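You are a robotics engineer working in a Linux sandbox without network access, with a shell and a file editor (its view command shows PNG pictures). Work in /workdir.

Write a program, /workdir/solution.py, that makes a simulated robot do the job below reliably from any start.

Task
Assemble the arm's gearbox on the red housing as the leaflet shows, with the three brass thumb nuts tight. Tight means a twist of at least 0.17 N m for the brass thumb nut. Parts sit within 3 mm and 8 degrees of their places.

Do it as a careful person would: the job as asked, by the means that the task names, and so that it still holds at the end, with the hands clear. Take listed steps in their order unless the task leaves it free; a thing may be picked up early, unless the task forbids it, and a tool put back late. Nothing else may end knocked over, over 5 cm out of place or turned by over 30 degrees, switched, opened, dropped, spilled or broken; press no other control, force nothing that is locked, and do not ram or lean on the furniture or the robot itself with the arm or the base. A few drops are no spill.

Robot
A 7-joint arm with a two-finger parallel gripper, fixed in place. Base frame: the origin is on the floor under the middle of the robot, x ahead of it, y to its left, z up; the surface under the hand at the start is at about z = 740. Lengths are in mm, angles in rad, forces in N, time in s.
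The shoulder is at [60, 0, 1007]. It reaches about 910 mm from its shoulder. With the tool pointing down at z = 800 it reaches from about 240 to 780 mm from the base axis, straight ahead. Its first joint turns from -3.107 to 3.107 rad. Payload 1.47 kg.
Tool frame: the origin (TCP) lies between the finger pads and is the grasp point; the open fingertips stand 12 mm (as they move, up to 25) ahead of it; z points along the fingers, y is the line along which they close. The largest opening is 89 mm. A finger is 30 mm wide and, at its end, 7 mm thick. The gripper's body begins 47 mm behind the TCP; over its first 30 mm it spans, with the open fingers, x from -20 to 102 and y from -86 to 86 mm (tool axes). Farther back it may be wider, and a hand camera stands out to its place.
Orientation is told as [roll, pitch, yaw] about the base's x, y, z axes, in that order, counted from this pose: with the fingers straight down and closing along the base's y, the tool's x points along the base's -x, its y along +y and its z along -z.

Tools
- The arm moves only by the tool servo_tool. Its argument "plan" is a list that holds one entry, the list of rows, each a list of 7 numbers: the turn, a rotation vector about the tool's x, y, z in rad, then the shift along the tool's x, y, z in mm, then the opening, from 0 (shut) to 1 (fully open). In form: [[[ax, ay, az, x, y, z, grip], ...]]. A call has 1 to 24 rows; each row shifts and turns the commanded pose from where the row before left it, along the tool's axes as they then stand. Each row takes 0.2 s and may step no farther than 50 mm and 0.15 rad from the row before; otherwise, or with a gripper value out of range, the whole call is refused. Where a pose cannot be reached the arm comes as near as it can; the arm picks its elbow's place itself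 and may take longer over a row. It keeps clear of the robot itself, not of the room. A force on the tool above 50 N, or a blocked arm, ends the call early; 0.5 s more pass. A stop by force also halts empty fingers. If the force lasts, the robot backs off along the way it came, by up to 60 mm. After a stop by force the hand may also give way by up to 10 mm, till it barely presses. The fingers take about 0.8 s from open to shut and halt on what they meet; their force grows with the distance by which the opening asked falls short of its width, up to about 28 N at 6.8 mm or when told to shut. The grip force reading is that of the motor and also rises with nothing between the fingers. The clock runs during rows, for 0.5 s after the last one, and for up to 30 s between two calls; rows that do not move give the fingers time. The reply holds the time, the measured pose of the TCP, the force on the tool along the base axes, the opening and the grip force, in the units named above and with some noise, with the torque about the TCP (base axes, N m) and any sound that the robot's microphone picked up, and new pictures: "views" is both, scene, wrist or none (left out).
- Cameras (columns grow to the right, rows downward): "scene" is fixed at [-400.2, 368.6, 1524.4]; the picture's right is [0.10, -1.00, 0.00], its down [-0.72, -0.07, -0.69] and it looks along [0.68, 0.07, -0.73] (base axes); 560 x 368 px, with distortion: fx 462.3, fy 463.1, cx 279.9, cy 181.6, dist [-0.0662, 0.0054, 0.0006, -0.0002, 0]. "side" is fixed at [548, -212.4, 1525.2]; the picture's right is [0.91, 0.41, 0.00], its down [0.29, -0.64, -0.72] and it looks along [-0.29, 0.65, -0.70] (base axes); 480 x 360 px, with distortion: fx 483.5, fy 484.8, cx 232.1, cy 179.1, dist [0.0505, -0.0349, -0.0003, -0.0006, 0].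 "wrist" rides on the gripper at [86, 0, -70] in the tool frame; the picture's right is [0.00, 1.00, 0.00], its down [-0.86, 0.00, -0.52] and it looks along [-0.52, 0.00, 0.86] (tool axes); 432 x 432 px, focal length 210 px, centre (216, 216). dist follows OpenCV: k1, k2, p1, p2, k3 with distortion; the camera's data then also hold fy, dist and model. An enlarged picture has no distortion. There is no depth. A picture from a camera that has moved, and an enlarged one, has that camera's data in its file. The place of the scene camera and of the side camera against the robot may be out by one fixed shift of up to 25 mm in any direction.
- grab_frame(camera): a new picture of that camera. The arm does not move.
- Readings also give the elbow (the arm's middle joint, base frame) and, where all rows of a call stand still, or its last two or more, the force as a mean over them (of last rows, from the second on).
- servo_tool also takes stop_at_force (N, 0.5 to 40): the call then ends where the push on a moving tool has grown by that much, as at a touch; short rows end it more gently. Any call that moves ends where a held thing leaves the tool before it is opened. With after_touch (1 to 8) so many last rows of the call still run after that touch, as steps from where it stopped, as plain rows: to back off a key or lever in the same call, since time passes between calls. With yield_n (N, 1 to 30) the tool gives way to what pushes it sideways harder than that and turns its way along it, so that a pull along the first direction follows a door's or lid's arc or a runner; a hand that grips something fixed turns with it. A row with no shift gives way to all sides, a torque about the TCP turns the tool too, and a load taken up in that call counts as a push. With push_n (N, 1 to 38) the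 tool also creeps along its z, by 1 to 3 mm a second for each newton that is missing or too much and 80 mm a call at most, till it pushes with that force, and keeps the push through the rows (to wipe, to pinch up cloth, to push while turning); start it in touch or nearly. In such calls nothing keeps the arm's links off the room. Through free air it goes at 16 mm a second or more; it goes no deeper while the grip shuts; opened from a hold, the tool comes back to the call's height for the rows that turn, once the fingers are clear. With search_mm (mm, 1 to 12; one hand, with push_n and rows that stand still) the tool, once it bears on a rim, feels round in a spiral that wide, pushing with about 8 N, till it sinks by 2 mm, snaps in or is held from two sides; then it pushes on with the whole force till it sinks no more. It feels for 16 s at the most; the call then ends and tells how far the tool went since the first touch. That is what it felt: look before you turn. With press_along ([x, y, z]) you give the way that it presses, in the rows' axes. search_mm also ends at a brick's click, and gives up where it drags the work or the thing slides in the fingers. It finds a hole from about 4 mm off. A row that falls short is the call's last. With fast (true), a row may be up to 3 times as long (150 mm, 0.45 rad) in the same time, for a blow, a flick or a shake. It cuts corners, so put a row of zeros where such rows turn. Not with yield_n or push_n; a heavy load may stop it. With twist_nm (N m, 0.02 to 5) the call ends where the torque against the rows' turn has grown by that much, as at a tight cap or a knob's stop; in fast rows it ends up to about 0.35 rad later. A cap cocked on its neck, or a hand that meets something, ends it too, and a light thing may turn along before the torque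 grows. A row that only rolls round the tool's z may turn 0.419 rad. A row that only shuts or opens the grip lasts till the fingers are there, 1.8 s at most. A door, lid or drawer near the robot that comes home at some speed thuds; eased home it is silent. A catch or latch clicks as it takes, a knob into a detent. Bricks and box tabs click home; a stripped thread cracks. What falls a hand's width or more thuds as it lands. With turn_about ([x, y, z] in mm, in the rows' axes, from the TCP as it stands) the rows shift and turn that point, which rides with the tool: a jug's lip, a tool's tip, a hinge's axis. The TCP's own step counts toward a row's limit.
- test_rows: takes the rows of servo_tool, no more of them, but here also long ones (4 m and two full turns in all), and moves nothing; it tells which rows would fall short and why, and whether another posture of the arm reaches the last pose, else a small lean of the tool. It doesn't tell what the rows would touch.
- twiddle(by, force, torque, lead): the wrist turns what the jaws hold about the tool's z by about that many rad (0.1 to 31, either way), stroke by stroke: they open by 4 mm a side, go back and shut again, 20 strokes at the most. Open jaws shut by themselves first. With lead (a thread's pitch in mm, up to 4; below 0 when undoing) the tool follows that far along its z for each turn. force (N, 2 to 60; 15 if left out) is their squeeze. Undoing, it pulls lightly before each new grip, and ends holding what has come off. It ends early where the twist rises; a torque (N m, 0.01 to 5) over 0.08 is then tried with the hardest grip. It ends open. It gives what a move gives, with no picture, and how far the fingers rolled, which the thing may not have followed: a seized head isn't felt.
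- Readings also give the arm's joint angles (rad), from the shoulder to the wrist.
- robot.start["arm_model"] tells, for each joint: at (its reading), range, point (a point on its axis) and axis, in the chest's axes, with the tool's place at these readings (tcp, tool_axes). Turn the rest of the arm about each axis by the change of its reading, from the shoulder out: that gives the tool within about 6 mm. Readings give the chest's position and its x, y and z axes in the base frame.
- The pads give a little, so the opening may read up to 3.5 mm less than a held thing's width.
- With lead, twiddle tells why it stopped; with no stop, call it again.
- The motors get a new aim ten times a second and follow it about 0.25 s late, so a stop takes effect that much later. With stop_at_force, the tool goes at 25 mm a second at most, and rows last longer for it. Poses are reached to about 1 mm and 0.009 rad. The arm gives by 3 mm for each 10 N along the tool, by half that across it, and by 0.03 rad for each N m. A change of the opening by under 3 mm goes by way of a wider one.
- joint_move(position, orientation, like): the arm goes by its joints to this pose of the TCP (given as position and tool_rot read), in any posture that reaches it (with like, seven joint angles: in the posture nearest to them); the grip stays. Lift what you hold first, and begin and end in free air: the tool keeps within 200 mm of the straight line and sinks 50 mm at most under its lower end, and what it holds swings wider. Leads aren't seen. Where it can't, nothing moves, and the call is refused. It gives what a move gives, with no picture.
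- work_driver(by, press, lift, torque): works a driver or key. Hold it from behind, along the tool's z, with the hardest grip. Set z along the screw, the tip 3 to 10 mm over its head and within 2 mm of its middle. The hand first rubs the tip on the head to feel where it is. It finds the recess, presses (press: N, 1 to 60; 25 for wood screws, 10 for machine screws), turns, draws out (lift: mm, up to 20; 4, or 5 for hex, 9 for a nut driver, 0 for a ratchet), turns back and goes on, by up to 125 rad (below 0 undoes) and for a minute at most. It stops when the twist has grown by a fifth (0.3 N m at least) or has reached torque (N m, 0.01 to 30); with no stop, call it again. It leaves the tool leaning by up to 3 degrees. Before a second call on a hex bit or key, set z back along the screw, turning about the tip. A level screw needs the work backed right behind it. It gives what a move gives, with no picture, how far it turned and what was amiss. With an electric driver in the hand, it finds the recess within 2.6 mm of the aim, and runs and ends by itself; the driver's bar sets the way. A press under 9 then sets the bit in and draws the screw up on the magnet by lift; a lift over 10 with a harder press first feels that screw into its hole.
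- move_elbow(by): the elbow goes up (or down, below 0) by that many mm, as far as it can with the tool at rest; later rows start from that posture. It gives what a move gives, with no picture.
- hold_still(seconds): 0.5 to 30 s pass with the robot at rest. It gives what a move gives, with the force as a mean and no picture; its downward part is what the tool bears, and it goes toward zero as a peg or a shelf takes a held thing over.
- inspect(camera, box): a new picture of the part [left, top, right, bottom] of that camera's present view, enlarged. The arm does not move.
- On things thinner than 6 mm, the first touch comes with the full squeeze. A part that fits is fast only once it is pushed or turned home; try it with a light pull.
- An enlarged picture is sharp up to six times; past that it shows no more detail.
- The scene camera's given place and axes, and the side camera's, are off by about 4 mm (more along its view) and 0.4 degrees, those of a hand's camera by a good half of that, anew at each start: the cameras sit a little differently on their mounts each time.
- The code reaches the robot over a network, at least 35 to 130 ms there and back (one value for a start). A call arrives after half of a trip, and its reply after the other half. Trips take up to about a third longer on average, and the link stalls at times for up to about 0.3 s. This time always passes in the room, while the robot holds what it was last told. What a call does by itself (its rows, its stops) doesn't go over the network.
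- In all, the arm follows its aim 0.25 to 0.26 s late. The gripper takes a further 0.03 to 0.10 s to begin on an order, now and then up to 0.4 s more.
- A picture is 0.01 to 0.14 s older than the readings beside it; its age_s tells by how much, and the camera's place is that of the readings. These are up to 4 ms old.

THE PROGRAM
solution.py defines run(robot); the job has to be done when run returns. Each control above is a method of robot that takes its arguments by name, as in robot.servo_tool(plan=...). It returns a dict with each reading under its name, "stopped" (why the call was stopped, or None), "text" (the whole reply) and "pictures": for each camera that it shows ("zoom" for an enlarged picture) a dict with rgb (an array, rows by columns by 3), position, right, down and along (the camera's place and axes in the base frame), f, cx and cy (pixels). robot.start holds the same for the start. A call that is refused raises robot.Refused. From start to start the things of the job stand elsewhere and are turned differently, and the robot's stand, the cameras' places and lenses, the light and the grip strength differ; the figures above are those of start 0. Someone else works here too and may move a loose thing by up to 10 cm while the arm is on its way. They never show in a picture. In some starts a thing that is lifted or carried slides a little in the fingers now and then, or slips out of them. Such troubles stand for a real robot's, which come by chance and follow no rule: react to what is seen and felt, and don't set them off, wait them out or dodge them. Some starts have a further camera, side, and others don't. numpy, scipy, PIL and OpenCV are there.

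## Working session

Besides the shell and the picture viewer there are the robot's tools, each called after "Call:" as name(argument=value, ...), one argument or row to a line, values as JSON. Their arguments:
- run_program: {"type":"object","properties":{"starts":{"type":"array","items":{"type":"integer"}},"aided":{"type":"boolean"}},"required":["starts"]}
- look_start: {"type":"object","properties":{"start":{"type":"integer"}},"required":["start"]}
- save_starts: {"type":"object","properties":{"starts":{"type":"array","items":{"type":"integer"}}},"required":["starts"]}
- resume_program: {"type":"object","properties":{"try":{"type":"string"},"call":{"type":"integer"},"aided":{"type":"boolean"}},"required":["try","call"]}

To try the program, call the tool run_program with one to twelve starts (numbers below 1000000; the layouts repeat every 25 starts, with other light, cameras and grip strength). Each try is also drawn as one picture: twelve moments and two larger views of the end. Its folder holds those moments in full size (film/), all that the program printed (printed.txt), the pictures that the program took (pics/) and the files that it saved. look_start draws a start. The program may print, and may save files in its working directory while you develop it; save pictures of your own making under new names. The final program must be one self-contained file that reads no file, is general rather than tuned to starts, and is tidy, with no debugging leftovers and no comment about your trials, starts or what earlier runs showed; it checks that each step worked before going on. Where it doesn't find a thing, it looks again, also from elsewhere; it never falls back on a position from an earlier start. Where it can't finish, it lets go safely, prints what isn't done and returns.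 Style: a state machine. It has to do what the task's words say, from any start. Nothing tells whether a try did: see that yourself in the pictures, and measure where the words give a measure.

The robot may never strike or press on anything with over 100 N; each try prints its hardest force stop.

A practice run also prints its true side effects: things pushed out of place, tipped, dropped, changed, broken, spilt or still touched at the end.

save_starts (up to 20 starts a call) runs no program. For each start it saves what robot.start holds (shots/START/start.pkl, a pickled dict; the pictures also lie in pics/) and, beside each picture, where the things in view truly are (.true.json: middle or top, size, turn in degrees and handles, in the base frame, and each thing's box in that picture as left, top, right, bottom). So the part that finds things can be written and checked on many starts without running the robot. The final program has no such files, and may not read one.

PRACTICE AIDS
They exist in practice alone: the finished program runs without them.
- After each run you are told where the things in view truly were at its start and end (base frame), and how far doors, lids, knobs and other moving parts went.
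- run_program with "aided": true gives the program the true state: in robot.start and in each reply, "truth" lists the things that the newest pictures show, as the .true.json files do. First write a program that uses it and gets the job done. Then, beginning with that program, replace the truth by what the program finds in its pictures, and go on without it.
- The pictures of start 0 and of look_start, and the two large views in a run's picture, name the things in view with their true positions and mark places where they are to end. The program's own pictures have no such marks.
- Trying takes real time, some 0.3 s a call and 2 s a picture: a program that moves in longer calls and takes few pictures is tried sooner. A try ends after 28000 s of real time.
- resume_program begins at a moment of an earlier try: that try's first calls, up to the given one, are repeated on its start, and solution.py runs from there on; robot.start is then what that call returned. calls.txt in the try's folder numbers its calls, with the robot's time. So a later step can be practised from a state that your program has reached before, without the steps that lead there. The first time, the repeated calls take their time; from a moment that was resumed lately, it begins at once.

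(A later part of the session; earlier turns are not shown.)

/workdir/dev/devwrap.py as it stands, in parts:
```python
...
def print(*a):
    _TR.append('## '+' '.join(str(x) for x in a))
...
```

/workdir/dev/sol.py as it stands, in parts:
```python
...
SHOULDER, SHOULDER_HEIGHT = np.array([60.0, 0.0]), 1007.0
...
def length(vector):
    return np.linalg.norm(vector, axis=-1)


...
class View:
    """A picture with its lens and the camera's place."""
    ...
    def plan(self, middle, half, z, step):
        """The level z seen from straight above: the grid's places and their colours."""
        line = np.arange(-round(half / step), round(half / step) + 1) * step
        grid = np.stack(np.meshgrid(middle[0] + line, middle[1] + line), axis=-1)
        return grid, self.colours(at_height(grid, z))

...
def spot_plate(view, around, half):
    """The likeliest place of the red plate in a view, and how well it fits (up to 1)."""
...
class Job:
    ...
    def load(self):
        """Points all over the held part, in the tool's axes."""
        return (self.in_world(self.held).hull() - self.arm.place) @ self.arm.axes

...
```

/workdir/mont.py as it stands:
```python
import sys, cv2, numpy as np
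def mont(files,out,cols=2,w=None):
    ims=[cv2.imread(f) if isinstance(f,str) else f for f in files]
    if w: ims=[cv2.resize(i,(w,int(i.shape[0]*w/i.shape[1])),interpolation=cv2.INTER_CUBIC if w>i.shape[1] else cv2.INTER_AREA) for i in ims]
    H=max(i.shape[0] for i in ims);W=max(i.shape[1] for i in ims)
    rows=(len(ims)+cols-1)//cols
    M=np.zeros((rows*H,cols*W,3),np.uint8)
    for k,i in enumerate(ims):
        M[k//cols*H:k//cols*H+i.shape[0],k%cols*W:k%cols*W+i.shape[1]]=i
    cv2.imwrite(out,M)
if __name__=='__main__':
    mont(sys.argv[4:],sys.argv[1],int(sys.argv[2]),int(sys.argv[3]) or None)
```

```bash
cd /workdir/dev; sed -n 331,645p s4_job.py
```

```text
    def reach_for(self, grasp):
        """Brings the open fingers down round the part, unless the last picture on the way shows that it has moved."""
        arm, part = self.arm, self.part
        if abs(arm.width - grasp.opening) > 3:
            arm.set_opening(grasp.opening)
        tips = grasp.pose.place[2] - pad_drop(grasp.width, grasp.pose.lean)
        self.travel(grasp.raised(max(30, part.hull()[:, 2].max() + 20 - tips)))
        if self.stands(part):
            view = self.snap(part.top, part.kind.radius + 14)
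            seen = measure_part(view, part, self.clear_of_fingers(view), 0.1)
            moved = seen.quality < 0.4 or length(seen.place - part.place) > 1.5
            if moved and not self.housing.hides(view.eye, part.top):
                return False
        if arm.feel(grasp.pose, 8) and length(arm.place - grasp.pose.place) > 2.5:
            arm.move(grasp.raised(30), step=15)
            raise Setback("the fingers met something on the way down")
        return True

    def grip(self):
        arm, part, kind, room = self.arm, self.part, self.part.kind, self.room
        grasp = self.stands(part) and plan_grasp(part, room) or plan_fetch(part, room, self.grasps)
        if grasp is None:
            return self.make_room
        self.grasps.append(grasp.pose)
        if not self.reach_for(grasp):
            return self.locate
        arm.shut()
        narrowest = grasp.width if self.stands(part) else min(kind.waist, kind.height)
        if not narrowest - 4 < arm.width < grasp.width + (2.5 if kind.reversible or self.stands(part) else 7):
            arm.set_opening(grasp.opening)
            arm.move(grasp.raised(30), step=15)
            raise Setback("the fingers did not close on it")
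        self.loose.remove(part)
        axes = arm.axes
        place = (part.place - arm.place) @ axes - [0, (part.centre - arm.place) @ axes[:, 1], 0]
        self.held = Part(kind, place, part.turn - bearing_of(axes[:, 0]), 0.0, np.array(part.axis) @ axes)
        self.rest_lean = grasp.rest_lean or 0.0
        away = at_height(part.centre[:2] - self.housing.middle, 0.0)
        overhang = PLATE_RADIUS + kind.radius + 9 - length(away)
        if overhang > 0 and part.place[2] < self.housing.top - 25:
            arm.move(arm.pose.shifted(4 * UP), grasp.raised(CARRY_HEIGHT).shifted(overhang * normalised(away)), step=15)
        else:
            arm.move(grasp.raised(CARRY_HEIGHT), step=15)
        return self.carry if grasp.rest_lean is None and kind is self.step.kind else self.set_down

    def make_room(self):
        """Turns to the nearest neighbour of a part that the hand cannot get at."""
        gaps = {other: length(other.place - self.part.centre) - other.kind.radius - self.part.kind.radius
                for other in self.loose if other is not self.part and self.stands(other)}
        if min(gaps.values(), default=np.inf) > 70:
            raise GiveUp(f"the hand cannot get at the {self.part.kind.name}")
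        self.part = min(gaps, key=gaps.get)
        return self.locate

    def set_down(self):
        """Sets the held part on a free place of the mat, turned toward upright."""
        arm, held = self.arm, self.held
        turned = abs(self.rest_lean - arm.pose.lean) > 0.1
        start = arm.pose._replace(lean=np.median([0.0, arm.pose.lean, self.rest_lean]))
        start = start if within_reach(start) else arm.pose
        goal = plan_rest(held, self.load(), start, self.rest_lean, self.room, self.outward)
        if goal is None:
            raise GiveUp("the mat has no free place")
        above = goal.shifted((15 + turned * min(held.kind.radius, 40)) * UP)
        self.convey(above._replace(lean=start.lean))
        if start.lean != above.lean:
            arm.move(above)
        arm.feel(goal.shifted(-3 * UP), 4, step=2)
        self.part = self.in_world(held)
        arm.set_opening(arm.width + 14)
        arm.move(arm.pose.shifted(-25 * arm.axes[:, 2]), step=15)
        if turned or not self.stands(self.part):
            return self.begin_search
        self.part = Part(held.kind, at_height(self.part.place[:2], self.housing.table), self.part.turn, 1.0)
        self.loose.append(self.part)
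        return self.choose

    def carry(self):
        arm, held, seat = self.arm, self.held, self.seat_of(self.step)
        ahead, now = azimuth(seat.place), arm.pose.heading
        turns = HEADINGS
        if held.kind.period:
            turns = wrap(seat.turn - held.turn - ahead + np.arange(0, TURN - 0.1, held.kind.period))
        poses = [Pose(seat.place - tool_axes(ahead + turn) @ held.place, ahead + turn) for turn in turns]
        room, hand = self.room, hand_points(held.kind.waist, held.kind.waist + 8)
        room.columns = room.columns[room.columns[:, 3] > seat.place[2] + held.kind.tips]
        self.goal = max(poses, key=lambda pose: min(room.clearance(pose, hand), 5)
                        - 0.3 * abs(pose.heading - ahead) - 0.2 * abs(pose.heading - now))
        self.convey(self.goal.at(self.room.headroom(self.goal, self.load())))
        return self.check_hold

    def check_hold(self):
        """Makes up for a turn of the part in the fingers, and grips it anew if it has slid."""
        arm, kind, guess = self.arm, self.held.kind, self.in_world(self.held)
        view = self.snap(guess.top, kind.radius + 10)
        seen = measure_part(view, guess, self.clear_of_fingers(view), 0.3)
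        turn = seen.turn - guess.turn
        if (seen.quality < 0.4 or length(seen.place - guess.place) > 1.8) and not self.regripped:
            self.regripped = True
            raise Setback("it has slid in the fingers")
        if kind.marks and seen.quality > 0.55 and abs(turn) > (0.07 if kind is CAM else 0.012):
            self.held.turn += turn
            heading = self.goal.heading - turn
            self.goal = Pose(self.seat_of(self.step).place - tool_axes(heading) @ self.held.place, heading)
            arm.move(self.goal.at(arm.pose.place[2]))
        return self.insert

    def insert(self):
        """Lowers the part into its seat, and feels for the seat if it lands on a rim."""
        arm, step = self.arm, self.step
        depth = 2 + (THREAD_START if step.kind is NUT else step.seat)
        arm.feel(self.goal.shifted(-3 * UP), 10, step=3)
        for _ in range(2):
            if self.height() > depth:
                arm.press(15, search_mm=4)
        if self.height() > depth:
            raise Setback("it does not go in")
        self.part = self.seat_of(step)
        return {DISC: self.square_cam, NUT: self.tighten}.get(step.kind, self.release)

    def square_cam(self):
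        """The cam has play. Drawn lightly against the shaft by way of the disc, while that slides
        up and down, its flat comes to lie square on the shaft's."""
        arm, seat = self.arm, self.arm.place[2]
        arm.ease_off()
        centred = self.goal.shifted(self.seat_of(STEPS[0]).place - self.part.place).at(seat + 1.5)
        drawn = centred.shifted(at_height(-CAM_DRAW * unit(self.flat), 0.0))
        arm.move(*[drawn, drawn.shifted(4 * UP)] * 4, drawn, centred, step=3)
        arm.feel(centred.at(seat - 1), 10, step=2)
        return self.release

    def tighten(self):
        """Runs the nut down till the twist rises, then gives it a few firm strokes."""
        arm = self.arm

        def twist(by, torque):
            reply = arm.call("twiddle", by=by, force=20, torque=torque, lead=THREAD_PITCH)
            return "torque asked for" in (reply["stopped"] or "")

        arm.holding = 0.0
        snug = any(twist(31, SNUG_TORQUE) for _ in range(5))
        self.twisted = snug and sum(twist(3, torque) for torque in FIRM_TORQUES) > 0
        arm.resync()
        arm.grip = arm.width / FULL_OPENING
        return self.release

    def release(self):
        self.arm.set_opening(self.part.kind.waist + 8)
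        self.arm.move(self.arm.pose._replace(lean=0.0).at(self.floor + 5), step=20)
        return self.check_height

    def check_height(self):
        """Seen at a slant, a part that sits too high seems to stand beside its seat."""
        seat = self.seat_of(self.step)
        view = self.snap(seat.top, seat.kind.radius + 14)
        seen = find_part(view, seat.kind, seat.place, 8, self.clear_of_fingers(view))
        if seen is None or length(seen.place - seat.place) > (2.4 if seat.kind in (DISC, COVER) else 1.7):
            raise Setback("it does not seem to be in its seat")
        if seat.kind is NUT and not self.twisted:
            raise Setback("it is not tight yet")
        return self.check_turn

    def check_turn(self):
        self.part = seat = self.seat_of(self.step)
        kind = seat.kind
        if not kind.marks:
            return self.end_step
        seen = measure_part(self.look_down(kind, seat.place), seat)
        if seen.quality > 0.5:
            self.part = seen
        if kind is not CAM and abs(wrap(self.part.turn - seat.turn, kind.period)) > (0.07 if kind is DISC else 0.11):
            return self.refit
        return self.check_cam if kind in (CAM, DISC) else self.end_step

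    def check_cam(self):
        """Looks at how the flat of the cam's hole lies to the shaft's."""
        hole = at_height(self.housing.middle, self.housing.top + CAM.height)
        turn = edge_facing(self.snap(hole, 10), hole, self.flat, 6.5, 2.5) - self.flat
        return self.refit if abs(turn) > CAM_LEEWAY and len(self.grasps) < 6 else self.end_step

    def refit(self):
        print(f"{self.part.kind.name}: a turn is off, so it is fitted anew")
        self.loose.append(self.part)
        return self.grip

    def end_step(self):
        self.fitted.append(self.part)
        self.todo.pop(0)
        self.begin_step()
        return self.choose

    def park(self):
        self.arm.move(*way_up(self.arm.pose, self.floor + 100), self.home)

    # ---- states: getting over a setback

    def recover(self):
        arm = self.arm
        arm.call("hold_still", seconds=1.0)
        arm.resync()
        if not self.todo:
            return None
        if self.part is None:
            return self.find_housing
        if self.failures[-1] in (self.search, self.examine):
            return self.examine
        if arm.grip == 0:
            self.part = self.in_world(self.held)
        if arm.grip == 0 and arm.width > 5:
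            arm.holding = arm.width
            return self.put_down if self.failures[-2:] == [self.set_down] * 2 else self.set_down
        return self.begin_search

    def put_down(self):
        """Lowers the held part where it is, till it bears on something, and lets go."""
        arm = self.arm
        arm.feel(arm.pose.at(self.housing.table + 15), 4)
        arm.set_opening(arm.width + 14)
        return self.begin_search

    def begin_search(self):
        """Lists where to look: where the part was last, round the housing, and then everywhere."""
        arm, last = self.arm, self.part.centre[:2]
        self.loose = [part for part in self.loose if part is not self.part]
        missing = self.missing(self.part.kind)
        lookouts = (self.mat_lookouts() + self.fringe_lookouts()) * missing
        lookouts += self.slanting_lookouts() * bool(missing or length(last - self.housing.middle) < 160)
        self.lookouts = [self.overhead_lookout(last)] + sorted(lookouts, key=lambda pair: length(pair[0][:2] - last))
        self.examined, self.doubts = [], []
        if arm.pose.place[2] < self.floor - 2:
            arm.move(*way_up(arm.pose, self.floor))
        arm.set_opening(FULL_OPENING)
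        return self.search

    def search(self):
        """Takes the next picture, and notes the places in it where the part may be."""
        kind, housing, known = self.part.kind, self.housing, self.others
        if not self.lookouts:
            return self.weigh_doubts if self.missing(kind) else self.choose
        spot, pose = self.lookouts.pop(0)
        view = self.look_wide(spot, pose)
        new = [part for part in sift(self.parts_in(view, spot))
               if all(length(part.place - other.place) > 6 for other in known)]
        self.loose += [part for part in new if part.kind is not kind and part.quality > 0.55
                       and any(step.kind is part.kind for step in self.todo)]
        strays = [place for merit, place in stray_places(view, kind, spot, 170, housing, self.others)
                  if merit > 0.25 and not self.leaflet.hides(view.eye, place)]
        self.leads = [part.centre for part in new if part.kind is kind] + strays[:3]
        if length(spot[:2] - housing.middle) < PLATE_RADIUS + 10 and self.part.place[2] > housing.top - 5:
            self.leads.append(at_height(spot[:2], housing.top + 15 + kind.height / 2))
        return self.examine

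    def examine(self):
        """Looks closely at the next lead, and sees how the part lies if it is there."""
        kind = self.part.kind
        self.leads = [lead for lead in self.leads if all(length(lead - old) > 12 for old in self.examined)]
        if not self.leads:
            return self.search
        lead = self.leads.pop(0)
        self.examined.append(lead)
        part = fit_body(self.look_round(kind, lead), kind, lead, self.housing, self.others)
        if part.quality < sure_fit(kind):
            self.doubts.append(part)
            return self.examine
        self.part = part
        return self.take_up

    def weigh_doubts(self):
        """With no clear sighting anywhere, turns to the best of the doubtful ones."""
        kind = self.part.kind
        for part in sorted(self.doubts, key=lambda part: -part.quality):
            attempts = sum(length(pose.place - part.centre) < kind.radius + 35 for pose in self.grasps)
            if part.quality > 0.65 * sure_fit(kind) and attempts < 3 and plan_fetch(part, self.room, self.grasps):
                self.part = part
                return self.take_up
        raise GiveUp(f"the {kind.name} was not found")

    def take_up(self):
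        """Goes on with a part that has been found again, which may have fallen into a seat."""
        part, kind = self.part, self.part.kind
        for step in self.todo:
            if step.kind is kind is self.step.kind and part.tilt < 0.12:
                off = part.place - self.seat_of(step).place
                if length(off[:2]) < 2.5 and off[2] < (9 if kind is NUT else 2):
                    self.todo.insert(0, self.todo.pop(self.todo.index(step)))
                    loose_nut = kind is NUT and not (self.twisted and off[2] < 2)
                    return self.take_hold_of_nut if loose_nut else self.check_turn
        if self.stands(part):
            self.part = Part(kind, at_height(part.centre[:2], self.housing.table), 0.0, 1.0)
        self.loose.append(self.part)
        return self.locate if self.stands(part) else self.grip

    def take_hold_of_nut(self):
        """Brings the fingers round a nut that sits on its stud."""
        self.part = Part(NUT, at_height(self.seat_of(self.step).place[:2], self.part.place[2]))
        grasp = plan_grasp(self.part, self.room)
        if grasp is None:
            raise GiveUp("the hand cannot get at the nut")
        self.reach_for(grasp)
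        return self.tighten

    def let_go(self):
        """Puts down what is held and lifts the hand clear."""
        arm = self.arm
        try:
            if arm.holding:
                self.put_down()
            if self.housing:
                arm.move(*way_up(arm.pose, self.floor + 40), step=20)
        except (Setback, arm.robot.Refused):
            arm.set_opening(arm.width + 14)


def run(robot):
    Job(robot).run()
```

```bash
cd /workdir/dev; cat an35.py; cat rawv.py; cat an33.py; cat an30.py; cat endv.py; ls ../shots; ls ../shots/200 ../shots/200/pics; ls ../runs | tail -30
```

```text
from rawv import *
import os
seen={}
for d in sorted(glob.glob('/workdir/runs/*')):
    n=int(d.split('start')[1]); F=sorted(glob.glob(d+'/pics/*_zoom.png'))
    if int(d.split('/')[-1][:3])<12 or n in seen or len(F)<8: continue
    G=[];R=[]
    for f in F[:6]:
        im=cv2.imread(f)[...,::-1].astype(float); r,g,b=np.moveaxis(im,-1,0)
        m=(g>r*1.0)&(g>b*1.02)&(g<240)&(g>40); G.append(im[m]); R.append(im[(redness(im)>.3)&(r<250)])
    G=np.concatenate(G); R=np.concatenate(R); g=np.median(G,axis=0); seen[n]=(d[14:],g,np.median(G[:,0]/G[:,1]),np.median(G[:,2]/G[:,1]),np.median(R,axis=0),len(G))
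for n,(d,g,a,b,r,k) in sorted(seen.items(),key=lambda p:p[1][2]/p[1][3]): print(f'{d} {g.astype(int)} r/g {a:.2f} b/g {b:.2f} r/b {a/b:.2f} red {r.astype(int)}')
import json,glob,sys,numpy as np,cv2
sys.path.insert(0,'/workdir')
from mont import mont
from sol import *
np.set_printoptions(precision=2,suppress=True,linewidth=200)
def rawview(png):
    p=json.load(open(png[:-4]+'.json')); p['rgb']=cv2.imread(png)[...,::-1].copy()
    if 'along' not in p: print(p)
    v=View(p); v.name=png.split('/')[-1]; return v
from rawv import *
run=sys.argv[1]; P=np.array([float(a) for a in sys.argv[2:5]]); half=float(sys.argv[5]); ims=[]
for f in sorted(glob.glob(f'/workdir/runs/{run}/pics/*.png')):
    if 'zoom' not in f and 'wrist' not in f: continue
    v=rawview(f); px=v.pixels(P[None])[0]
    if (abs(px-216)<216).all() and (P-v.eye)@v.axes[:,2]>0:
        g,c=v.plan(P[:2],half,P[2],half/130)
        im=np.nan_to_num(c)[::-1].astype('u1')[...,::-1].copy(); ims.append(cv2.putText(im,v.name[:3]+f' z{v.eye[2]:.0f}',(5,20),0,.7,(255,0,255),2))
print(len(ims)); mont(ims[:30],'/workdir/tmp.png',6,260)
from rawv import *
run,mx,my=sys.argv[1],float(sys.argv[2]),float(sys.argv[3]); lo,hi=int(sys.argv[4]),int(sys.argv[5]); ims=[]
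for f in sorted(glob.glob(f'/workdir/runs/{run}/pics/*_zoom.png')):
    v=rawview(f); n=int(v.name[:3])
    px=v.pixels(np.array([[mx,my,810.]]))[0]
    if lo<=n<=hi and (abs(px-216)<330).all():
        g,c=v.plan(np.array([mx,my]),70,806.,0.4)
        im=np.nan_to_num(c)[::-1].astype('u1')[...,::-1].copy(); ims.append(cv2.putText(im,v.name[:3],(5,20),0,.7,(255,255,255),2))
print(len(ims)); mont(ims[:30],'/workdir/tmp.png',6,270)
# per run: the flange and the cover from above, and the last nut
from rawv import *
ims=[]
D=sorted(glob.glob(f'/workdir/runs/{sys.argv[1]}_start*'),key=lambda d:int(d.split('start')[1]))
rows=[[],[],[]]
for d in D:
    F=sorted(glob.glob(d+'/pics/*_zoom.png'),key=lambda p:int(p.split('/')[-1].split('_')[0])); V=[rawview(f) for f in F[-70:]]
    red=[v for v in V if (redness(v.image)>.3).mean()>.1 and abs(v.axes[2,2]+.857)<.02]
    fl=[v for v in red if 1000<v.eye[2]<1012 and 700<v.focal[0]<1100 or 965<v.eye[2]<976 and 480<v.focal[0]<760]
    co=[v for v in red if 985<v.eye[2]<996 and v.focal[0]<520]
    for r,L in zip(rows,(fl,co,V)):
        im=L[-1].image.astype('u1')[...,::-1].copy() if L else np.zeros((432,432,3),'u1')
        r.append(cv2.putText(im,d.split('start')[1],(5,30),0,1,(255,255,255),2))
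n=(len(D)+1)//2; pad=lambda L:L+[np.zeros((432,432,3),'u1')]*(n-len(L))
mont([i for h in (slice(0,n),slice(n,None)) for r in rows[:2] for i in pad(r[h])],'/workdir/tmp.png',n,280)
0
1
10
11
12
13
14
15
16
17
18
19
2
20
200
201
202
203
204
205
206
207
208
209
21
210
211
212
213
214
215
216
217
218
219
3
4
5
6
7
8
9
../shots/200:
pics
start.pkl

../shots/200/pics:
000_scene.json
000_scene.png
000_scene.true.json
000_side.json
000_side.png
000_side.true.json
000_wrist.json
000_wrist.png
000_wrist.true.json
025_start18
025_start39
026_start104
026_start16
026_start17
026_start18
026_start23
026_start39
026_start61
026_start80
027_start104
027_start16
027_start17
027_start18
027_start23
027_start39
027_start61
027_start80
028_start126
028_start129
028_start133
028_start137
028_start40
028_start41
028_start43
028_start46
028_start47
028_start49
028_start67
028_start70
```

```bash
cd /workdir/dev; cat s2c_fallen.py; cat smoke.py; cat dbase.py; cat d8x.py; cat devwrap.py
```

```text
# ---------------------------------------------------------------- parts that have fallen

def whiteness(colour):
    return paleness(colour) * np.clip(2 - 12 * greenness(colour), 0, 1) * np.clip(colour.max(axis=-1) / 220, 0, 1)


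def yellowness(colour):
    r, g, b = np.moveaxis(colour, -1, 0)
    return np.clip(8 * (g - b) / (r + 20) - 2.2, 0, 1) * (r > g)


def blob_score(tint, core, size):
    """For every place of a plan in mm, how much more tinted it is than what lies round it.
    A band or a straight border does not count."""
    smooth = band_mean(np.nan_to_num(tint, nan=1.0), 0, 3, 1.0)
    steps = np.round((size + 8) * unit(np.arange(16) * TURN / 16)).astype(int)
    around = np.array([np.roll(smooth, step, axis=(0, 1)) for step in steps])
    band = np.minimum(around[:8], around[8:]).max(axis=0)
    score = band_mean(tint, 0, core, 1.0) - np.maximum(around.mean(axis=0), band)
    return cv2.GaussianBlur(score, (0, 0), 2.0)


def stray_places(view, kind, middle, half, housing, known):
    """Places on the table or the housing where a view shows this kind's colour, other than on
    the known parts; the clearest first."""
    tests = {CAM: (brassiness, yellowness), NUT: (brassiness, yellowness), ROLLER: (whiteness,),
             BEARING: (dullness,), FLANGE: (dullness,)}.get(kind, (kind.tint,))
    view = copy(view)
    view.image = view.image.copy()
    for part in known:
        if part.kind.radius < 30 or part.kind.tint in (kind.tint, *tests):
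            shape = cv2.convexHull(np.clip(view.pixels(part.hull()), -9999, 9999).round().astype(np.int32))
            cv2.fillConvexPoly(view.image, shape, (0, 90, 40))
    size, found = min(kind.radius, 54), []
    for level in np.array([housing.table, housing.top + 15]) + kind.height / 2:
        grid, colour = view.plan(middle, half, level, 1.0)
        score = np.max([blob_score(test(colour), 22 if kind is FLANGE else size, size) for test in tests], axis=0)
        peaks = (score > 0.2) & (score == cv2.dilate(score, np.ones((int(2 * size),) * 2, np.uint8)))
        for place, merit in zip(at_height(grid[peaks], level), score[peaks]):
            if level > housing.top:
                possible = (length(place[:2] - housing.middle) < PLATE_RADIUS + 5
                            and (kind is not ROLLER or length(place[:2] - housing.studs).min() > 7))
            else:
                possible = not housing.hides(view.eye, place)
            if possible:
                found.append((merit, place))
    return sorted(found, key=lambda pair: -pair[0])


def body_edges(kind):
    """A part's edges, in axes through its centre with the camera on their x side: the points,
    their stretches of edge, and which of them show at each 5 degrees between axis and camera."""
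    points, stretches = [], []
    for inner, outer, bottom, top in kind.body:
        lobed = kind is DISC and bottom == 0
        for radius, z in product([inner] * (inner > 0) + [outer] * (not lobed), (bottom, top)):
            circle, normals = ring(radius, z, 10 + int(radius))
            points.append(circle)
            stretches.append(np.cross(UP, normals) * TURN * radius / len(circle))
        for side in (-outer, outer) * (not lobed):
            points.append([(0, side, bottom + share * (top - bottom)) for share in (0.125, 0.375, 0.625, 0.875)])
            stretches.append([UP * (top - bottom) / 4] * 4)
    points, angles = np.concatenate(points), np.radians(np.arange(0, 181, 5))
    rays = np.stack([np.sin(angles), 0 * angles, np.cos(angles)], axis=-1)
    ways = points[:, None] + np.geomspace(0.5, 60, 30)[:, None] * rays[:, None, None]
    return points - kind.height / 2 * UP, np.concatenate(stretches), ~kind.holds(ways, -0.1).any(axis=-1)


def edge_view(view, kind, scale, blur):
    """A copy of the view whose channels hold the edges' doubled direction and the kind's tint,
    blurred by so many mm; `scale` is in pixels to the mm."""
    shade = cv2.GaussianBlur(np.log(view.image + 25), (0, 0), max(0.7, 0.2 * scale)) * scale
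    field = ((np.gradient(shade, axis=1) + 1j * np.gradient(shade, axis=0)) ** 2).sum(axis=-1)
    field /= np.abs(field) + 0.03
    channels = np.dstack([field.real, field.imag, kind.tint(view.image)]).astype(np.float32)
    view = copy(view)
    view.image = cv2.GaussianBlur(channels, (0, 0), blur * scale)
    view.image[..., :2] /= 0.6 * length(view.image[..., :2])[..., None] + 0.45 / (1 + 0.7 * blur)
    return view


def body_merit(views, kind, edges, centres, axes):
    """How well the edge views agree with a part at each of these centres and axes."""
    points, stretches, shown = edges
    inside = np.concatenate([ring((inner + outer) / 2, (bottom + top - kind.height) / 2, 8)[0]
                             for inner, outer, bottom, top in kind.body])
    merit, girth = 0.0, TURN * length(points[:, :2]).max()
    for view in views:
        rays = view.eye - centres
        across = normalised(np.cross(axes, rays))
        frames = np.stack([np.cross(across, axes), across, axes], axis=1)
        places = centres[:, None] + points @ frames
        runs = (view.pixels(places + stretches @ frames) - view.pixels(places)) @ [1, 1j]
        runs *= length(rays)[:, None] / view.focal[0]
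        field = np.nan_to_num(view.colours(places))[..., :2] @ [1, 1j]
        agreement = -(field * np.conj(runs) ** 2).real / (np.abs(runs) + 1e-6) - 0.25 * np.abs(runs)
        angles = np.degrees(np.arccos(np.clip((normalised(rays) * axes).sum(axis=1), -1, 1)))
        merit += (agreement * shown[np.round(angles / 5).astype(int)]).sum(axis=1) / girth
        merit += 0.4 * np.nan_to_num(view.colours(centres[:, None] + inside @ frames))[..., 2].mean(axis=1)
    return merit / len(views)


def shortlist(merits, axes, count):
    """The best guesses, with a handicap for each better one that points the same way."""
    order = np.argsort(-merits)[:2000]
    rivals = np.tril(axes[order] @ axes[order].T > 0.93, -1).sum(axis=1)
    return order[np.argsort(0.3 * np.log1p(rivals) - merits[order])[:count]]


def sure_fit(kind):
    """The quality from which a fit is beyond doubt. The disc's lobes are left out of its fit."""
    return 0.65 if kind is DISC else 1.25


def fit_body(views, kind, around, housing, others):
    """The pose of a part near a place, however it lies there: many guesses climb toward the
    edges of the views, which are blurred less and less."""
    def merit(centres, axes):
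        lowest = centres[:, 2] - kind.depth(axes)
        crowding = sum(length(centres - other.centre) < 0.6 * (kind.waist + other.kind.waist) / 2
                       for other in others if other.kind.tint is kind.tint)
        overhang = np.maximum(0, length(centres[:, :2] - housing.middle) + kind.radius - PLATE_RADIUS)
        sunk = np.maximum(0, (housing.top - 1 - overhang if on_housing else housing.table) - 1 - lowest)
        afloat = np.maximum(0, lowest - housing.table - 1) * (not on_housing)
        return body_merit(blurred, kind, edges, centres, axes) - 0.3 * sunk - 0.04 * afloat - crowding

    random, edges = np.random.default_rng(0), body_edges(kind)
    on_housing = around[2] > housing.top
    axes = normalised(random.normal(size=(9000, 3)))
    axes[::3] = normalised(axes[::3] * [0.15, 0.15, 1])
    centres = around + random.normal(size=axes.shape) * (4 + 0.2 * kind.radius)
    centres[:, 2] = kind.depth(axes) + (
        housing.top + random.uniform(-0.5 * kind.radius, 42, len(axes)) if on_housing else housing.table)
    for blur, count in ((2.0, 300), (1.4, 160), (0.9, 70), (0.6, 20), (0.3, 8)):
        blurred = [edge_view(view, kind, view.focal[0] / length(view.eye - around), blur) for view in views]
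        kept = shortlist(merit(centres, axes), axes, count)
        centres, axes = centres[kept], axes[kept]
        for _ in range(4):
            noise = random.normal(size=(2, count, 10, 3)) * random.uniform(0.2, 1, (count, 10, 1)) * blur
            noise[:, :, 0] = 0
            centres, axes = centres[:, None] + noise[0], normalised(axes[:, None] + noise[1] / kind.radius)
            axes[:, -1] *= -1
            merits = merit(centres.reshape(-1, 3), axes.reshape(-1, 3)).reshape(count, 10)
            best = np.arange(count), merits.argmax(axis=1)
            centres, axes, merits = centres[best], axes[best], merits[best]
    centre, axis = centres[merits.argmax()], axes[merits.argmax()]
    if kind.reversible and axis[2] < 0:
        axis = -axis
    return Part(kind, centre - kind.height / 2 * axis, 0.0, float(merits.max()), tuple(axis))
# runs every state on a kinematic mock robot with logged pictures, to catch exceptions
from data import *
import sol, traceback, builtins
sol.print=lambda *a: None
log,x,h,T=loadrun('/workdir/runs/017_start82')
class Mock:
    class Refused(Exception): pass
    def __init__(s): s.start=dict(log[0]['state']); s.p=np.array(s.start['position'],float); s.R=Rof(s.start['tool_rot']); s.w=89; s.obj=16; s.head=wrap(bearing_of(s.R[:,0])-azimuth(s.p))
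    def reply(s,stopped=None):
        s.head+=wrap(bearing_of(s.R[:,0])-azimuth(s.p)-s.head)
        return dict(position=list(s.p),tool_rot=list(Rotation.from_matrix(s.R@np.diag([-1.,1,-1])).as_euler('xyz')),grip_width=s.w,wrist_force=[0,0,0],stopped=stopped,text='',**{'joint angles':[0,0,0,0,0,1,-s.head]})
    def servo_tool(s,plan,**o):
        assert 1<=len(plan[0])<=24
        for r in plan[0]:
            assert length(np.array(r[:3]))<=.15 and length(np.array(r[3:6]))<=50 and 0<=r[6]<=1,r
            s.p=s.p+s.R@r[3:6]; s.R=s.R@Rotation.from_rotvec(r[:3]).as_matrix(); s.w=max(89*r[6],s.obj if r[6]==0 else 0); s.reply()
        return s.reply()
    def hold_still(s,**o): return s.reply()
    def twiddle(s,**o): return s.reply('torque asked for')
m=Mock(); j=Job(m); j.housing=h; j.leaflet=Leaflet(*x['leaflet']); j.outward=x['outward']; j.flat=x['flat']; j.mount=x['mount']
P=[e for e in log if e['reply'].get('pictures')]
def snap(target=None,half=None):
    name=cur.__name__; E=[e for e in P if e['tag'].startswith(name) and (not j.part or j.part.kind.name in e['tag'])] or P
    return mkview(min(E,key=lambda e:length(np.array(e['state']['position'])-m.p)))
j.snap=snap
def go(state,n=1):
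    global cur
    for _ in range(n):
        cur=state
        if j.part: m.obj=j.part.kind.waist
        try: state=j.advance(state)
        except GiveUp as e: print(cur.__name__,'GiveUp',e); return
        print(cur.__name__+('!' if state==j.recover else ''),end=' ')
        if state is None: break
    print('->',state and state.__name__); return state
go(j.survey,14)
j.arm.set_opening(40); j.part=[p for p in j.loose if p.kind is ROLLER][0]; go(j.begin_search,5)
j.doubts=[Part(ROLLER,j.part.place+[0,0,8],0,1.0,(1.,0,0))]; j.loose=[p for p in j.loose if p is not j.part and p.kind is not ROLLER]; j.lookouts=[]; go(j.search,6)
m.obj=16; j.arm.shut(); j.failures=[j.set_down]*2; go(j.recover,3)
j.fitted=[Part(CAM,at_height(h.middle,h.top))]*3; j.todo=list(STEPS[-1:]); j.part=j.seat_of(j.step); go(j.take_up,6)
j.arm.shut(); j.let_go(); go(j.park); go(j.make_room)
j.part=None; j.todo=list(STEPS); j.begin_step(); go(j.measure_leaflet); print(j.leaflet, x['leaflet'])
print(shaft_flat(views(log,lambda t:t.startswith('measure_housing'))[-1],h),x['flat'])
for lee in (0.1,0.0):
    sol.CAM_LEEWAY=lee
    j.todo=list(STEPS[2:]); j.begin_step(); j.fitted=[j.seat_of(STEPS[0])]; j.fitted.append(j.seat_of(STEPS[1])); j.part=j.seat_of(j.step); j.loose=[]
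    j.goal=Pose(j.part.place+[0,0,34.5],azimuth(j.part.place)); j.arm.move(j.goal); go(j.square_cam,2); go(j.check_turn,6)
_out=[]
def _drive(robot,hook=None,after=None):
    rec=_Rec(robot); job=Job(rec); _JOB.append(job); ex={}
    orig=job.advance
    def advance(state):
        rec.tag=state.__name__+' '+(job.part.kind.name if job.part else '')
        _TR.append('==== '+rec.tag); n=len(_TR)
        if hook: state=hook(job,rec,state) or state
        nxt=orig(state)
        if nxt==job.recover: _out.append('|'+state.__name__+' '+_TR[-1][3:32])
        if state==job.weigh_doubts: _out.append("DOUBT")
        if state==job.take_up: _out.append(f"{job.part.kind.name}:t{job.part.tilt:.1f},z{job.part.centre[2]-job.housing.table:.0f},d{length(job.part.centre[:2]-job.housing.middle):.0f}")
        return nxt
    job.advance=advance
    try:
        job.run()
        if job.todo: _print([l for l in _TR if 'Not done' in l][0][:90])
        elif after: after(job,rec)
    except Exception as e:
        print(rec.tag,_tb.format_exc()[-900:]); _print('FAIL',rec.tag,_tb.format_exc()[-300:])
    finally:
        h=job.housing; ex.update(middle=h.middle,top=h.top,angle=h.angle,mount=job.mount,outward=job.outward,flat=job.flat,leaflet=tuple(job.leaflet),
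            loose=[(p.kind.name,p.place,p.turn) for p in job.loose],fitted=[(p.kind.name,p.place,p.turn) for p in job.fitted])
        _finish(ex); _print(' '.join(_out)[-1100:].replace('it slipped out of the fin','SLIP').replace('it is not where it','moved'))
def run(robot):
    key=int(abs(robot.start['position'][0])*10)%4; done={}
    def hook(job,rec,state):
        arm=job.arm
        def yaw(tag):
            nom=round(np.degrees(job.housing.angle)/45)*45
            rec.tag='x '+tag; r=rec.grab_frame(camera='wrist')
            t=[t for t in r['truth'] if t['name']=='brass cam']
            _out.append(tag+(f" {np.degrees(wrap(np.radians(t[0]['yaw']-nom))):.0f}" if t else ' ?'))
        if state==job.release and job.step.kind is CAM:
            arm.feel(arm.pose.shifted(1.5*UP),10,step=2)
            s=1 if key%2 else -1
            p=arm.pose; hole=at_height(job.housing.middle,p.place[2])
            arm.feel(Pose(hole+about_z(s*0.22)@(p.place-hole),p.heading+s*0.22),15,step=2)
        if state==job.check_height and job.step.kind in(CAM,BEARING,DISC): yaw(job.step.kind.name)
        if state==job.square_cam:
            yaw('pre')
            if False and 'skip' not in done: done['skip']=1; _out.append('SKIP'); return job.release
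        if state==job.check_cam and job.step.kind is CAM: return job.end_step
        if state==job.refit: _out.append('REFIT')
        if state==job.choose and job.todo and job.step.kind is ROLLER: job.todo=[]
        if state==job.choose and job.todo and job.step.kind is FLANGE: job.look_down(CAM,job.fitted[0].place); yaw('rollers')
    _drive(robot,hook)


# ================= development only
import pickle as _pk, traceback as _tb, time as _tm
_LOG=[]
class _Rec:
    def __init__(s,robot): s._r=robot; s.start=robot.start; s.Refused=robot.Refused; s.last=robot.start; s.n=0; s.tag=''
    def __getattr__(s,name):
        f=getattr(s._r,name)
        def g(**k):
            s.n+=1
            r=f(**k)
            if 'position' in r: s.last=r
            if 'truth' in r: s.truth=r['truth']
            e=dict(n=s.n,name=name,tag=s.tag,args=k,reply={a:b for a,b in r.items()},state={a:b for a,b in s.last.items() if a not in('pictures','truth','arm_model')})
            if r.get('pictures'):
                e['reply']['pictures']={c:{**p,'rgb':cv2.imencode('.png',p['rgb'])[1]} for c,p in r['pictures'].items()}
                if _JOB: e['mount']=_JOB[0].mount.copy()
            _LOG.append(e)
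            if 'position' in r:
                o={a:b for a,b in k.items() if a!='plan'}
                extra=[l for l in r['text'].split('\n') if not l.startswith(('time_s','position','tool_rot','wrist_force','torque:','grip_width','finger_force','joint angles','elbow','chest','joints allow'))]
                _TR.append(f"{s.n} {r['time_s']} {name[:5]} {len(k['plan'][0]) if 'plan' in k else ''} {o or ''} p{r['position']} r{r['tool_rot']} F{r['wrist_force']} T{r['torque']} w{r['grip_width']}/{r['finger_force']} j3={r['joint angles'][2]} j7={r['joint angles'][6]} {' | '.join(extra)}")
            else: _TR.append(f"{s.n} {name} {k} {s.tag}")
            return r
        return g
_TR=[]; _JOB=[]
_print=print
def print(*a):
    _TR.append('## '+' '.join(str(x) for x in a))
np.set_printoptions(precision=2,suppress=True,linewidth=200)
def _finish(extra=None):
    open('trace.txt','w').write('\n'.join(_TR)+'\n'); _pk.dump(dict(log=_LOG,extra=extra),open('log.pkl','wb'))
```

Call:
save_starts(
  starts=[220,221,222,223,224,225,226,227,228,229,230,231,232,233,234,235,236,237,238,239],
)

```text
shots/220: start.pkl, pics/000_scene.true.json, pics/000_wrist.true.json, pics/000_side.true.json
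shots/221: start.pkl, pics/000_scene.true.json, pics/000_wrist.true.json, pics/000_side.true.json
shots/222: start.pkl, pics/000_scene.true.json, pics/000_wrist.true.json, pics/000_side.true.json
shots/223: start.pkl, pics/000_scene.true.json, pics/000_wrist.true.json, pics/000_side.true.json
shots/224: start.pkl, pics/000_scene.true.json, pics/000_wrist.true.json, pics/000_side.true.json
shots/225: start.pkl, pics/000_scene.true.json, pics/000_wrist.true.json, pics/000_side.true.json
shots/226: start.pkl, pics/000_scene.true.json, pics/000_wrist.true.json, pics/000_side.true.json
shots/227: start.pkl, pics/000_scene.true.json, pics/000_wrist.true.json, pics/000_side.true.json
shots/228: start.pkl, pics/000_scene.true.json, pics/000_wrist.true.json, pics/000_side.true.json
shots/229: start.pkl, pics/000_scene.true.json, pics/000_wrist.true.json, pics/000_side.true.json
shots/230: start.pkl, pics/000_scene.true.json, pics/000_wrist.true.json, pics/000_side.true.json
shots/231: start.pkl, pics/000_scene.true.json, pics/000_wrist.true.json, pics/000_side.true.json
shots/232: start.pkl, pics/000_scene.true.json, pics/000_wrist.true.json, pics/000_side.true.json
shots/233: start.pkl, pics/000_scene.true.json, pics/000_wrist.true.json, pics/000_side.true.json
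shots/234: start.pkl, pics/000_scene.true.json, pics/000_wrist.true.json, pics/000_side.true.json
shots/235: start.pkl, pics/000_scene.true.json, pics/000_wrist.true.json, pics/000_side.true.json
shots/236: start.pkl, pics/000_scene.true.json, pics/000_wrist.true.json, pics/000_side.true.json
shots/237: start.pkl, pics/000_scene.true.json, pics/000_wrist.true.json, pics/000_side.true.json
shots/238: start.pkl, pics/000_scene.true.json, pics/000_wrist.true.json, pics/000_side.true.json
shots/239: start.pkl, pics/000_scene.true.json, pics/000_wrist.true.json, pics/000_side.true.json
```

Call:
save_starts(
  starts=[240,241,242,243,244,245,246,247,248,249,250,251,252,253,254,255,256,257,258,259],
)

```text
shots/240: start.pkl, pics/000_scene.true.json, pics/000_wrist.true.json, pics/000_side.true.json
shots/241: start.pkl, pics/000_scene.true.json, pics/000_wrist.true.json, pics/000_side.true.json
shots/242: start.pkl, pics/000_scene.true.json, pics/000_wrist.true.json, pics/000_side.true.json
shots/243: start.pkl, pics/000_scene.true.json, pics/000_wrist.true.json, pics/000_side.true.json
shots/244: start.pkl, pics/000_scene.true.json, pics/000_wrist.true.json, pics/000_side.true.json
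shots/245: start.pkl, pics/000_scene.true.json, pics/000_wrist.true.json, pics/000_side.true.json
shots/246: start.pkl, pics/000_scene.true.json, pics/000_wrist.true.json, pics/000_side.true.json
shots/247: start.pkl, pics/000_scene.true.json, pics/000_wrist.true.json, pics/000_side.true.json
shots/248: start.pkl, pics/000_scene.true.json, pics/000_wrist.true.json, pics/000_side.true.json
shots/249: start.pkl, pics/000_scene.true.json, pics/000_wrist.true.json, pics/000_side.true.json
shots/250: start.pkl, pics/000_scene.true.json, pics/000_wrist.true.json, pics/000_side.true.json
shots/251: start.pkl, pics/000_scene.true.json, pics/000_wrist.true.json, pics/000_side.true.json
shots/252: start.pkl, pics/000_scene.true.json, pics/000_wrist.true.json, pics/000_side.true.json
shots/253: start.pkl, pics/000_scene.true.json, pics/000_wrist.true.json, pics/000_side.true.json
shots/254: start.pkl, pics/000_scene.true.json, pics/000_wrist.true.json, pics/000_side.true.json
shots/255: start.pkl, pics/000_scene.true.json, pics/000_wrist.true.json, pics/000_side.true.json
shots/256: start.pkl, pics/000_scene.true.json, pics/000_wrist.true.json, pics/000_side.true.json
shots/257: start.pkl, pics/000_scene.true.json, pics/000_wrist.true.json, pics/000_side.true.json
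shots/258: start.pkl, pics/000_scene.true.json, pics/000_wrist.true.json, pics/000_side.true.json
shots/259: start.pkl, pics/000_scene.true.json, pics/000_wrist.true.json, pics/000_side.true.json
```

Call:
save_starts(
  starts=[260,261,262,263,264,265,266,267,268,269,270,271,272,273,274,275,276,277,278,67],
)

```text
shots/260: start.pkl, pics/000_scene.true.json, pics/000_wrist.true.json, pics/000_side.true.json
shots/261: start.pkl, pics/000_scene.true.json, pics/000_wrist.true.json, pics/000_side.true.json
shots/262: start.pkl, pics/000_scene.true.json, pics/000_wrist.true.json, pics/000_side.true.json
shots/263: start.pkl, pics/000_scene.true.json, pics/000_wrist.true.json, pics/000_side.true.json
shots/264: start.pkl, pics/000_scene.true.json, pics/000_wrist.true.json, pics/000_side.true.json
shots/265: start.pkl, pics/000_scene.true.json, pics/000_wrist.true.json, pics/000_side.true.json
shots/266: start.pkl, pics/000_scene.true.json, pics/000_wrist.true.json, pics/000_side.true.json
shots/267: start.pkl, pics/000_scene.true.json, pics/000_wrist.true.json, pics/000_side.true.json
shots/268: start.pkl, pics/000_scene.true.json, pics/000_wrist.true.json, pics/000_side.true.json
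shots/269: start.pkl, pics/000_scene.true.json, pics/000_wrist.true.json, pics/000_side.true.json
shots/270: start.pkl, pics/000_scene.true.json, pics/000_wrist.true.json, pics/000_side.true.json
shots/271: start.pkl, pics/000_scene.true.json, pics/000_wrist.true.json, pics/000_side.true.json
shots/272: start.pkl, pics/000_scene.true.json, pics/000_wrist.true.json, pics/000_side.true.json
shots/273: start.pkl, pics/000_scene.true.json, pics/000_wrist.true.json, pics/000_side.true.json
shots/274: start.pkl, pics/000_scene.true.json, pics/000_wrist.true.json, pics/000_side.true.json
shots/275: start.pkl, pics/000_scene.true.json, pics/000_wrist.true.json, pics/000_side.true.json
shots/276: start.pkl, pics/000_scene.true.json, pics/000_wrist.true.json, pics/000_side.true.json
shots/277: start.pkl, pics/000_scene.true.json, pics/000_wrist.true.json, pics/000_side.true.json
shots/278: start.pkl, pics/000_scene.true.json, pics/000_wrist.true.json, pics/000_side.true.json
shots/67: start.pkl, pics/000_scene.true.json, pics/000_wrist.true.json, pics/000_side.true.json
```

```bash
cd /workdir/dev
cat > an36.py <<'E'
from rawv import *
import pickle
rows=[]
for d in glob.glob('/workdir/shots/*'):
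    n=int(d.split('/')[-1]); S=pickle.load(open(d+'/start.pkl','rb')); out=[]
    T=[t for c in S['pictures'] for t in json.load(open(f'{d}/pics/000_{c}.true.json')) ] if False else None
    tj=json.load(open(d+'/pics/000_scene.true.json'))
    L=tj if isinstance(tj,list) else tj.get('things',tj)
    H=[t for t in L if 'housing' in t['name']]
    if not H:
        for c in S['pictures']:
            tj=json.load(open(f'{d}/pics/000_{c}.true.json')); L=tj if isinstance(tj,list) else tj.get('things',tj)
            H+=[t for t in L if 'housing' in t['name']]
    if not H: print(n,'no housing'); continue
    mid=np.array((H[0].get('middle') or H[0].get('top'))[:2])
    for c in ('wrist','scene','side'):
        if c not in S['pictures']: out.append(np.full(3,np.nan)); continue
        v=View(S['pictures'][c]); g,col=v.plan(mid,170,740.,3.)
        r=length(g-mid); col=col[(r>95)&(r<165)]; col=col[np.isfinite(col).all(1)]
        col=col[(col[:,1]>col[:,2]*1.02)&(col[:,1]>col[:,0]*0.85)&(np.ptp(col,axis=1)>0.15*col[:,1])]
        out.append(np.median(col,axis=0) if len(col)>200 else np.full(3,np.nan))
    rows.append((n,np.array(out)))
rows.sort(key=lambda r:np.nanmean(r[1][:,0]/r[1][:,2]))
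for n,o in rows: print(n,' | '.join(f'{c[1]:4.0f} {c[0]/c[1]:.2f} {c[2]/c[1]:.2f}' for c in o))
E
python3 an36.py 2>&1 | tail -110
```

```text
219 no housing
3 no housing
256 no housing
248 no housing
251 no housing
274 no housing
245 no housing
212 no housing
239 no housing
227 no housing
277 no housing
261 no housing
243 no housing
230 no housing
233 no housing
255 no housing
8 no housing
225 no housing
231 no housing
5 no housing
17 no housing
265 no housing
264 no housing
278 no housing
202 no housing
204 no housing
271 no housing
207 no housing
272 no housing
213 no housing
21 no housing
217 no housing
253 no housing
9 no housing
2 no housing
210 no housing
11 no housing
13 no housing
6 no housing
203 no housing
211 no housing
14 no housing
237 no housing
19 no housing
252 no housing
270 no housing
262 no housing
201 no housing
221 no housing
249 no housing
223 no housing
205 no housing
235 no housing
268 no housing
220 no housing
275 no housing
200 no housing
218 no housing
234 no housing
244 no housing
263 no housing
276 no housing
215 no housing
67 no housing
229 no housing
267 no housing
238 no housing
273 no housing
257 no housing
242 no housing
236 no housing
208 no housing
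7 no housing
0 no housing
209 no housing
254 no housing
226 no housing
222 no housing
20 no housing
10 no housing
206 no housing
18 no housing
15 no housing
259 no housing
216 no housing
246 no housing
232 no housing
12 no housing
16 no housing
269 no housing
250 no housing
4 no housing
214 no housing
258 no housing
266 no housing
224 no housing
260 no housing
228 no housing
1 no housing
240 no housing
247 no housing
241 no housing
```

```bash
cd /workdir/dev; python3 -c "
import json
t=json.load(open('../shots/67/pics/000_scene.true.json'))
print(type(t)); 
for x in (t if isinstance(t,list) else t.items()): print(str(x)[:200])
" | head -24
```

```text
<class 'dict'>
('time_s', 0.0)
('things', [{'name': 'brass cam', 'centre': [401.0, -650.0, 746.0], 'size': [20.0, 20.0, 12.0], 'yaw': -117.0, 'tilt': 0, 'foot_top_z': [740.0, 752.0], 'box': [157, 264, 168, 277]}, {'name': 'ball bea
```

```bash
cd /workdir/dev; python3 -c "
import json
t=json.load(open('../shots/67/pics/000_scene.true.json'))
for x in t['things']: print(str(x)[:150])
" | grep -v -e roller -e nut; python3 - <<'E'
import pickle
L=pickle.load(open('/workdir/dev/layouts.pkl','rb')); print(type(L), len(L)); 
print(str(L[0] if isinstance(L,(list,dict)) else L)[:600])
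E
```

```text
{'name': 'brass cam', 'centre': [401.0, -650.0, 746.0], 'size': [20.0, 20.0, 12.0], 'yaw': -117.0, 'tilt': 0, 'foot_top_z': [740.0, 752.0], 'box': [15
{'name': 'ball bearing', 'centre': [372.0, -402.0, 746.0], 'size': [30.0, 30.0, 12.0], 'yaw': -87.0, 'tilt': 0, 'foot_top_z': [740.0, 752.0], 'box': [
{'name': 'lobed disc', 'centre': [13.0, -401.0, 749.0], 'size': [74.0, 81.0, 18.0], 'yaw': -144.0, 'tilt': 0, 'foot_top_z': [740.0, 758.0], 'box': [33
{'name': 'output flange', 'centre': [-109.0, -376.0, 764.0], 'size': [66.0, 66.0, 48.0], 'yaw': 36.0, 'tilt': 0, 'foot_top_z': [740.0, 788.0], 'box': 
{'name': 'spoked cover', 'centre': [-52.0, -582.0, 748.0], 'size': [123.0, 124.0, 17.0], 'yaw': -41.0, 'tilt': 0, 'foot_top_z': [740.0, 757.0], 'box':
{'name': 'teal mailer left inner wall', 'centre': [-236.0, -439.0, 741.0], 'handles': [[-213.0, -439.0, 741.0]], 'moves': 'turns', 'axis': [0.0, -1.0,
<class 'dict'> 22
(array([267.17452145, 479.4043526 ]), np.float64(0.7791522284814639), [('cam', array([407., 456., 746.])), ('bearing', array([218., 809., 746.])), ('disc', array([201., 387., 749.])), ('roller', array([285., 325., 750.])), ('roller', array([110., 562., 750.])), ('roller', array([  2., 534., 750.])), ('roller', array([107., 491., 750.])), ('roller', array([ 96., 388., 750.])), ('roller', array([196., 662., 750.])), ('roller', array([ 26., 596., 750.])), ('flange', array([337., 199., 764.])), ('cover', array([561., 309., 748.])), ('nut', array([287., 572., 747.])), ('nut', array([128., 652., 747
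```

```bash
cd /workdir/dev; cat > an36.py <<'E'
from rawv import *
import pickle
rows=[]
for d in glob.glob('/workdir/shots/*'):
    n=int(d.split('/')[-1]); S=pickle.load(open(d+'/start.pkl','rb')); out=[]
    V={c:View(p) for c,p in S['pictures'].items()}
    mid,sc=max((spot_plate(v,SHOULDER+[200,0],750) for v in V.values()),key=lambda g:g[1])
    for c in ('wrist','scene','side'):
        if c not in V: out.append(np.full(3,np.nan)); continue
        v=V[c]; g,col=v.plan(mid,170,740.,3.)
        r=length(g-mid); col=col[(r>95)&(r<165)]; col=col[np.isfinite(col).all(1)]
        col=col[(col[:,1]>col[:,2]*1.02)&(col[:,1]>col[:,0]*0.85)&(np.ptp(col,axis=1)>0.15*col[:,1])]
        out.append(np.median(col,axis=0) if len(col)>200 else np.full(3,np.nan))
    rows.append((n,np.array(out),sc))
rows.sort(key=lambda r:np.nanmean(r[1][:,0]/r[1][:,2]))
pickle.dump(rows,open('light.pkl','wb'))
f=lambda r:print(r[0],f'{r[2]:.2f}',' | '.join(f'{c[1]:4.0f} {c[0]/c[1]:.2f} {c[2]/c[1]:.2f}' for c in r[1]))
for r in rows[:6]+rows[48:51]+rows[-14:]: f(r)
print('dark/bright'); rows.sort(key=lambda r:np.nanmean(r[1][:,1]))
for r in rows[:5]+rows[-5:]: f(r)
print('low plate score',[(r[0],round(r[2],2)) for r in rows if r[2]<.5])
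E
python3 an36.py 2>&1 | tail -50
```

```text
225 0.95  100 0.63 0.89 |   87 0.57 0.93 |   87 0.62 0.89
274 0.93   86 0.63 0.89 |   98 0.63 0.88 |   77 0.61 0.88
265 0.91   96 0.63 0.90 |   84 0.61 0.82 |   97 0.58 0.85
261 0.95  110 0.66 0.89 |   98 0.60 0.89 |  102 0.63 0.89
7 0.93   98 0.64 0.86 |   79 0.59 0.86 |   91 0.60 0.87
218 0.92   98 0.63 0.86 |  100 0.58 0.90 |  106 0.64 0.84
9 0.91  110 0.69 0.85 |  115 0.65 0.84 |  103 0.68 0.83
202 0.94   84 0.64 0.82 |   99 0.68 0.81 |   96 0.65 0.85
203 0.93  103 0.67 0.81 |   86 0.62 0.81 |   97 0.66 0.82
219 0.94  100 0.70 0.78 |   79 0.65 0.76 |   80 0.65 0.77
271 0.92  105 0.69 0.81 |  102 0.70 0.79 |  112 0.68 0.79
210 0.94  137 0.67 0.81 |  113 0.71 0.79 |   90 0.69 0.77
272 0.95  109 0.71 0.79 |   89 0.68 0.78 |   76 0.65 0.76
264 0.94  114 0.70 0.79 |   92 0.70 0.78 |   96 0.67 0.78
207 0.93  119 0.70 0.79 |  127 0.68 0.79 |  101 0.71 0.76
269 0.92  118 0.70 0.78 |  103 0.67 0.77 |  111 0.70 0.78
18 0.96  122 0.75 0.81 |  107 0.71 0.80 |  105 0.70 0.81
255 0.93  112 0.72 0.81 |  104 0.71 0.80 |   95 0.72 0.78
242 0.91  103 0.70 0.80 |  100 0.70 0.76 |  102 0.72 0.77
212 0.93  119 0.70 0.77 |  110 0.67 0.77 |  108 0.73 0.77
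246 0.94  114 0.73 0.76 |  104 0.71 0.75 |  104 0.69 0.76
17 0.92  161 0.72 0.80 |  124 0.72 0.80 |  115 0.77 0.75
67 0.92  112 1.02 0.64 |   92 0.71 0.78 |   89 0.75 0.76
dark/bright
219 0.94  100 0.70 0.78 |   79 0.65 0.76 |   80 0.65 0.77
274 0.93   86 0.63 0.89 |   98 0.63 0.88 |   77 0.61 0.88
237 0.94  100 0.70 0.83 |   95 0.69 0.85 |   69 0.65 0.80
256 0.91   92 0.67 0.82 |   91 0.68 0.83 |   82 0.66 0.79
204 0.95   88 0.68 0.85 |   88 0.66 0.86 |   91 0.65 0.87
278 0.93  103 0.67 0.89 |  115 0.66 0.89 |  141 0.67 0.89
10 0.93  111 0.68 0.84 |  163 0.67 0.84 |   92 0.70 0.81
17 0.92  161 0.72 0.80 |  124 0.72 0.80 |  115 0.77 0.75
4 0.94  139 0.67 0.89 |  128 0.67 0.90 |  136 0.72 0.86
229 0.90  143 0.67 0.85 |  139 0.66 0.87 |  146 0.67 0.85
low plate score []
```

```bash
cd /workdir; python3 - <<'E'
import cv2
from mont import mont
ims=[cv2.imread(f'shots/{n}/pics/000_{c}.png') for n in (67,17) for c in ('wrist','scene','side')]
mont(ims,'/workdir/tmp.png',3,480)
E
```

```text
(no output)
```

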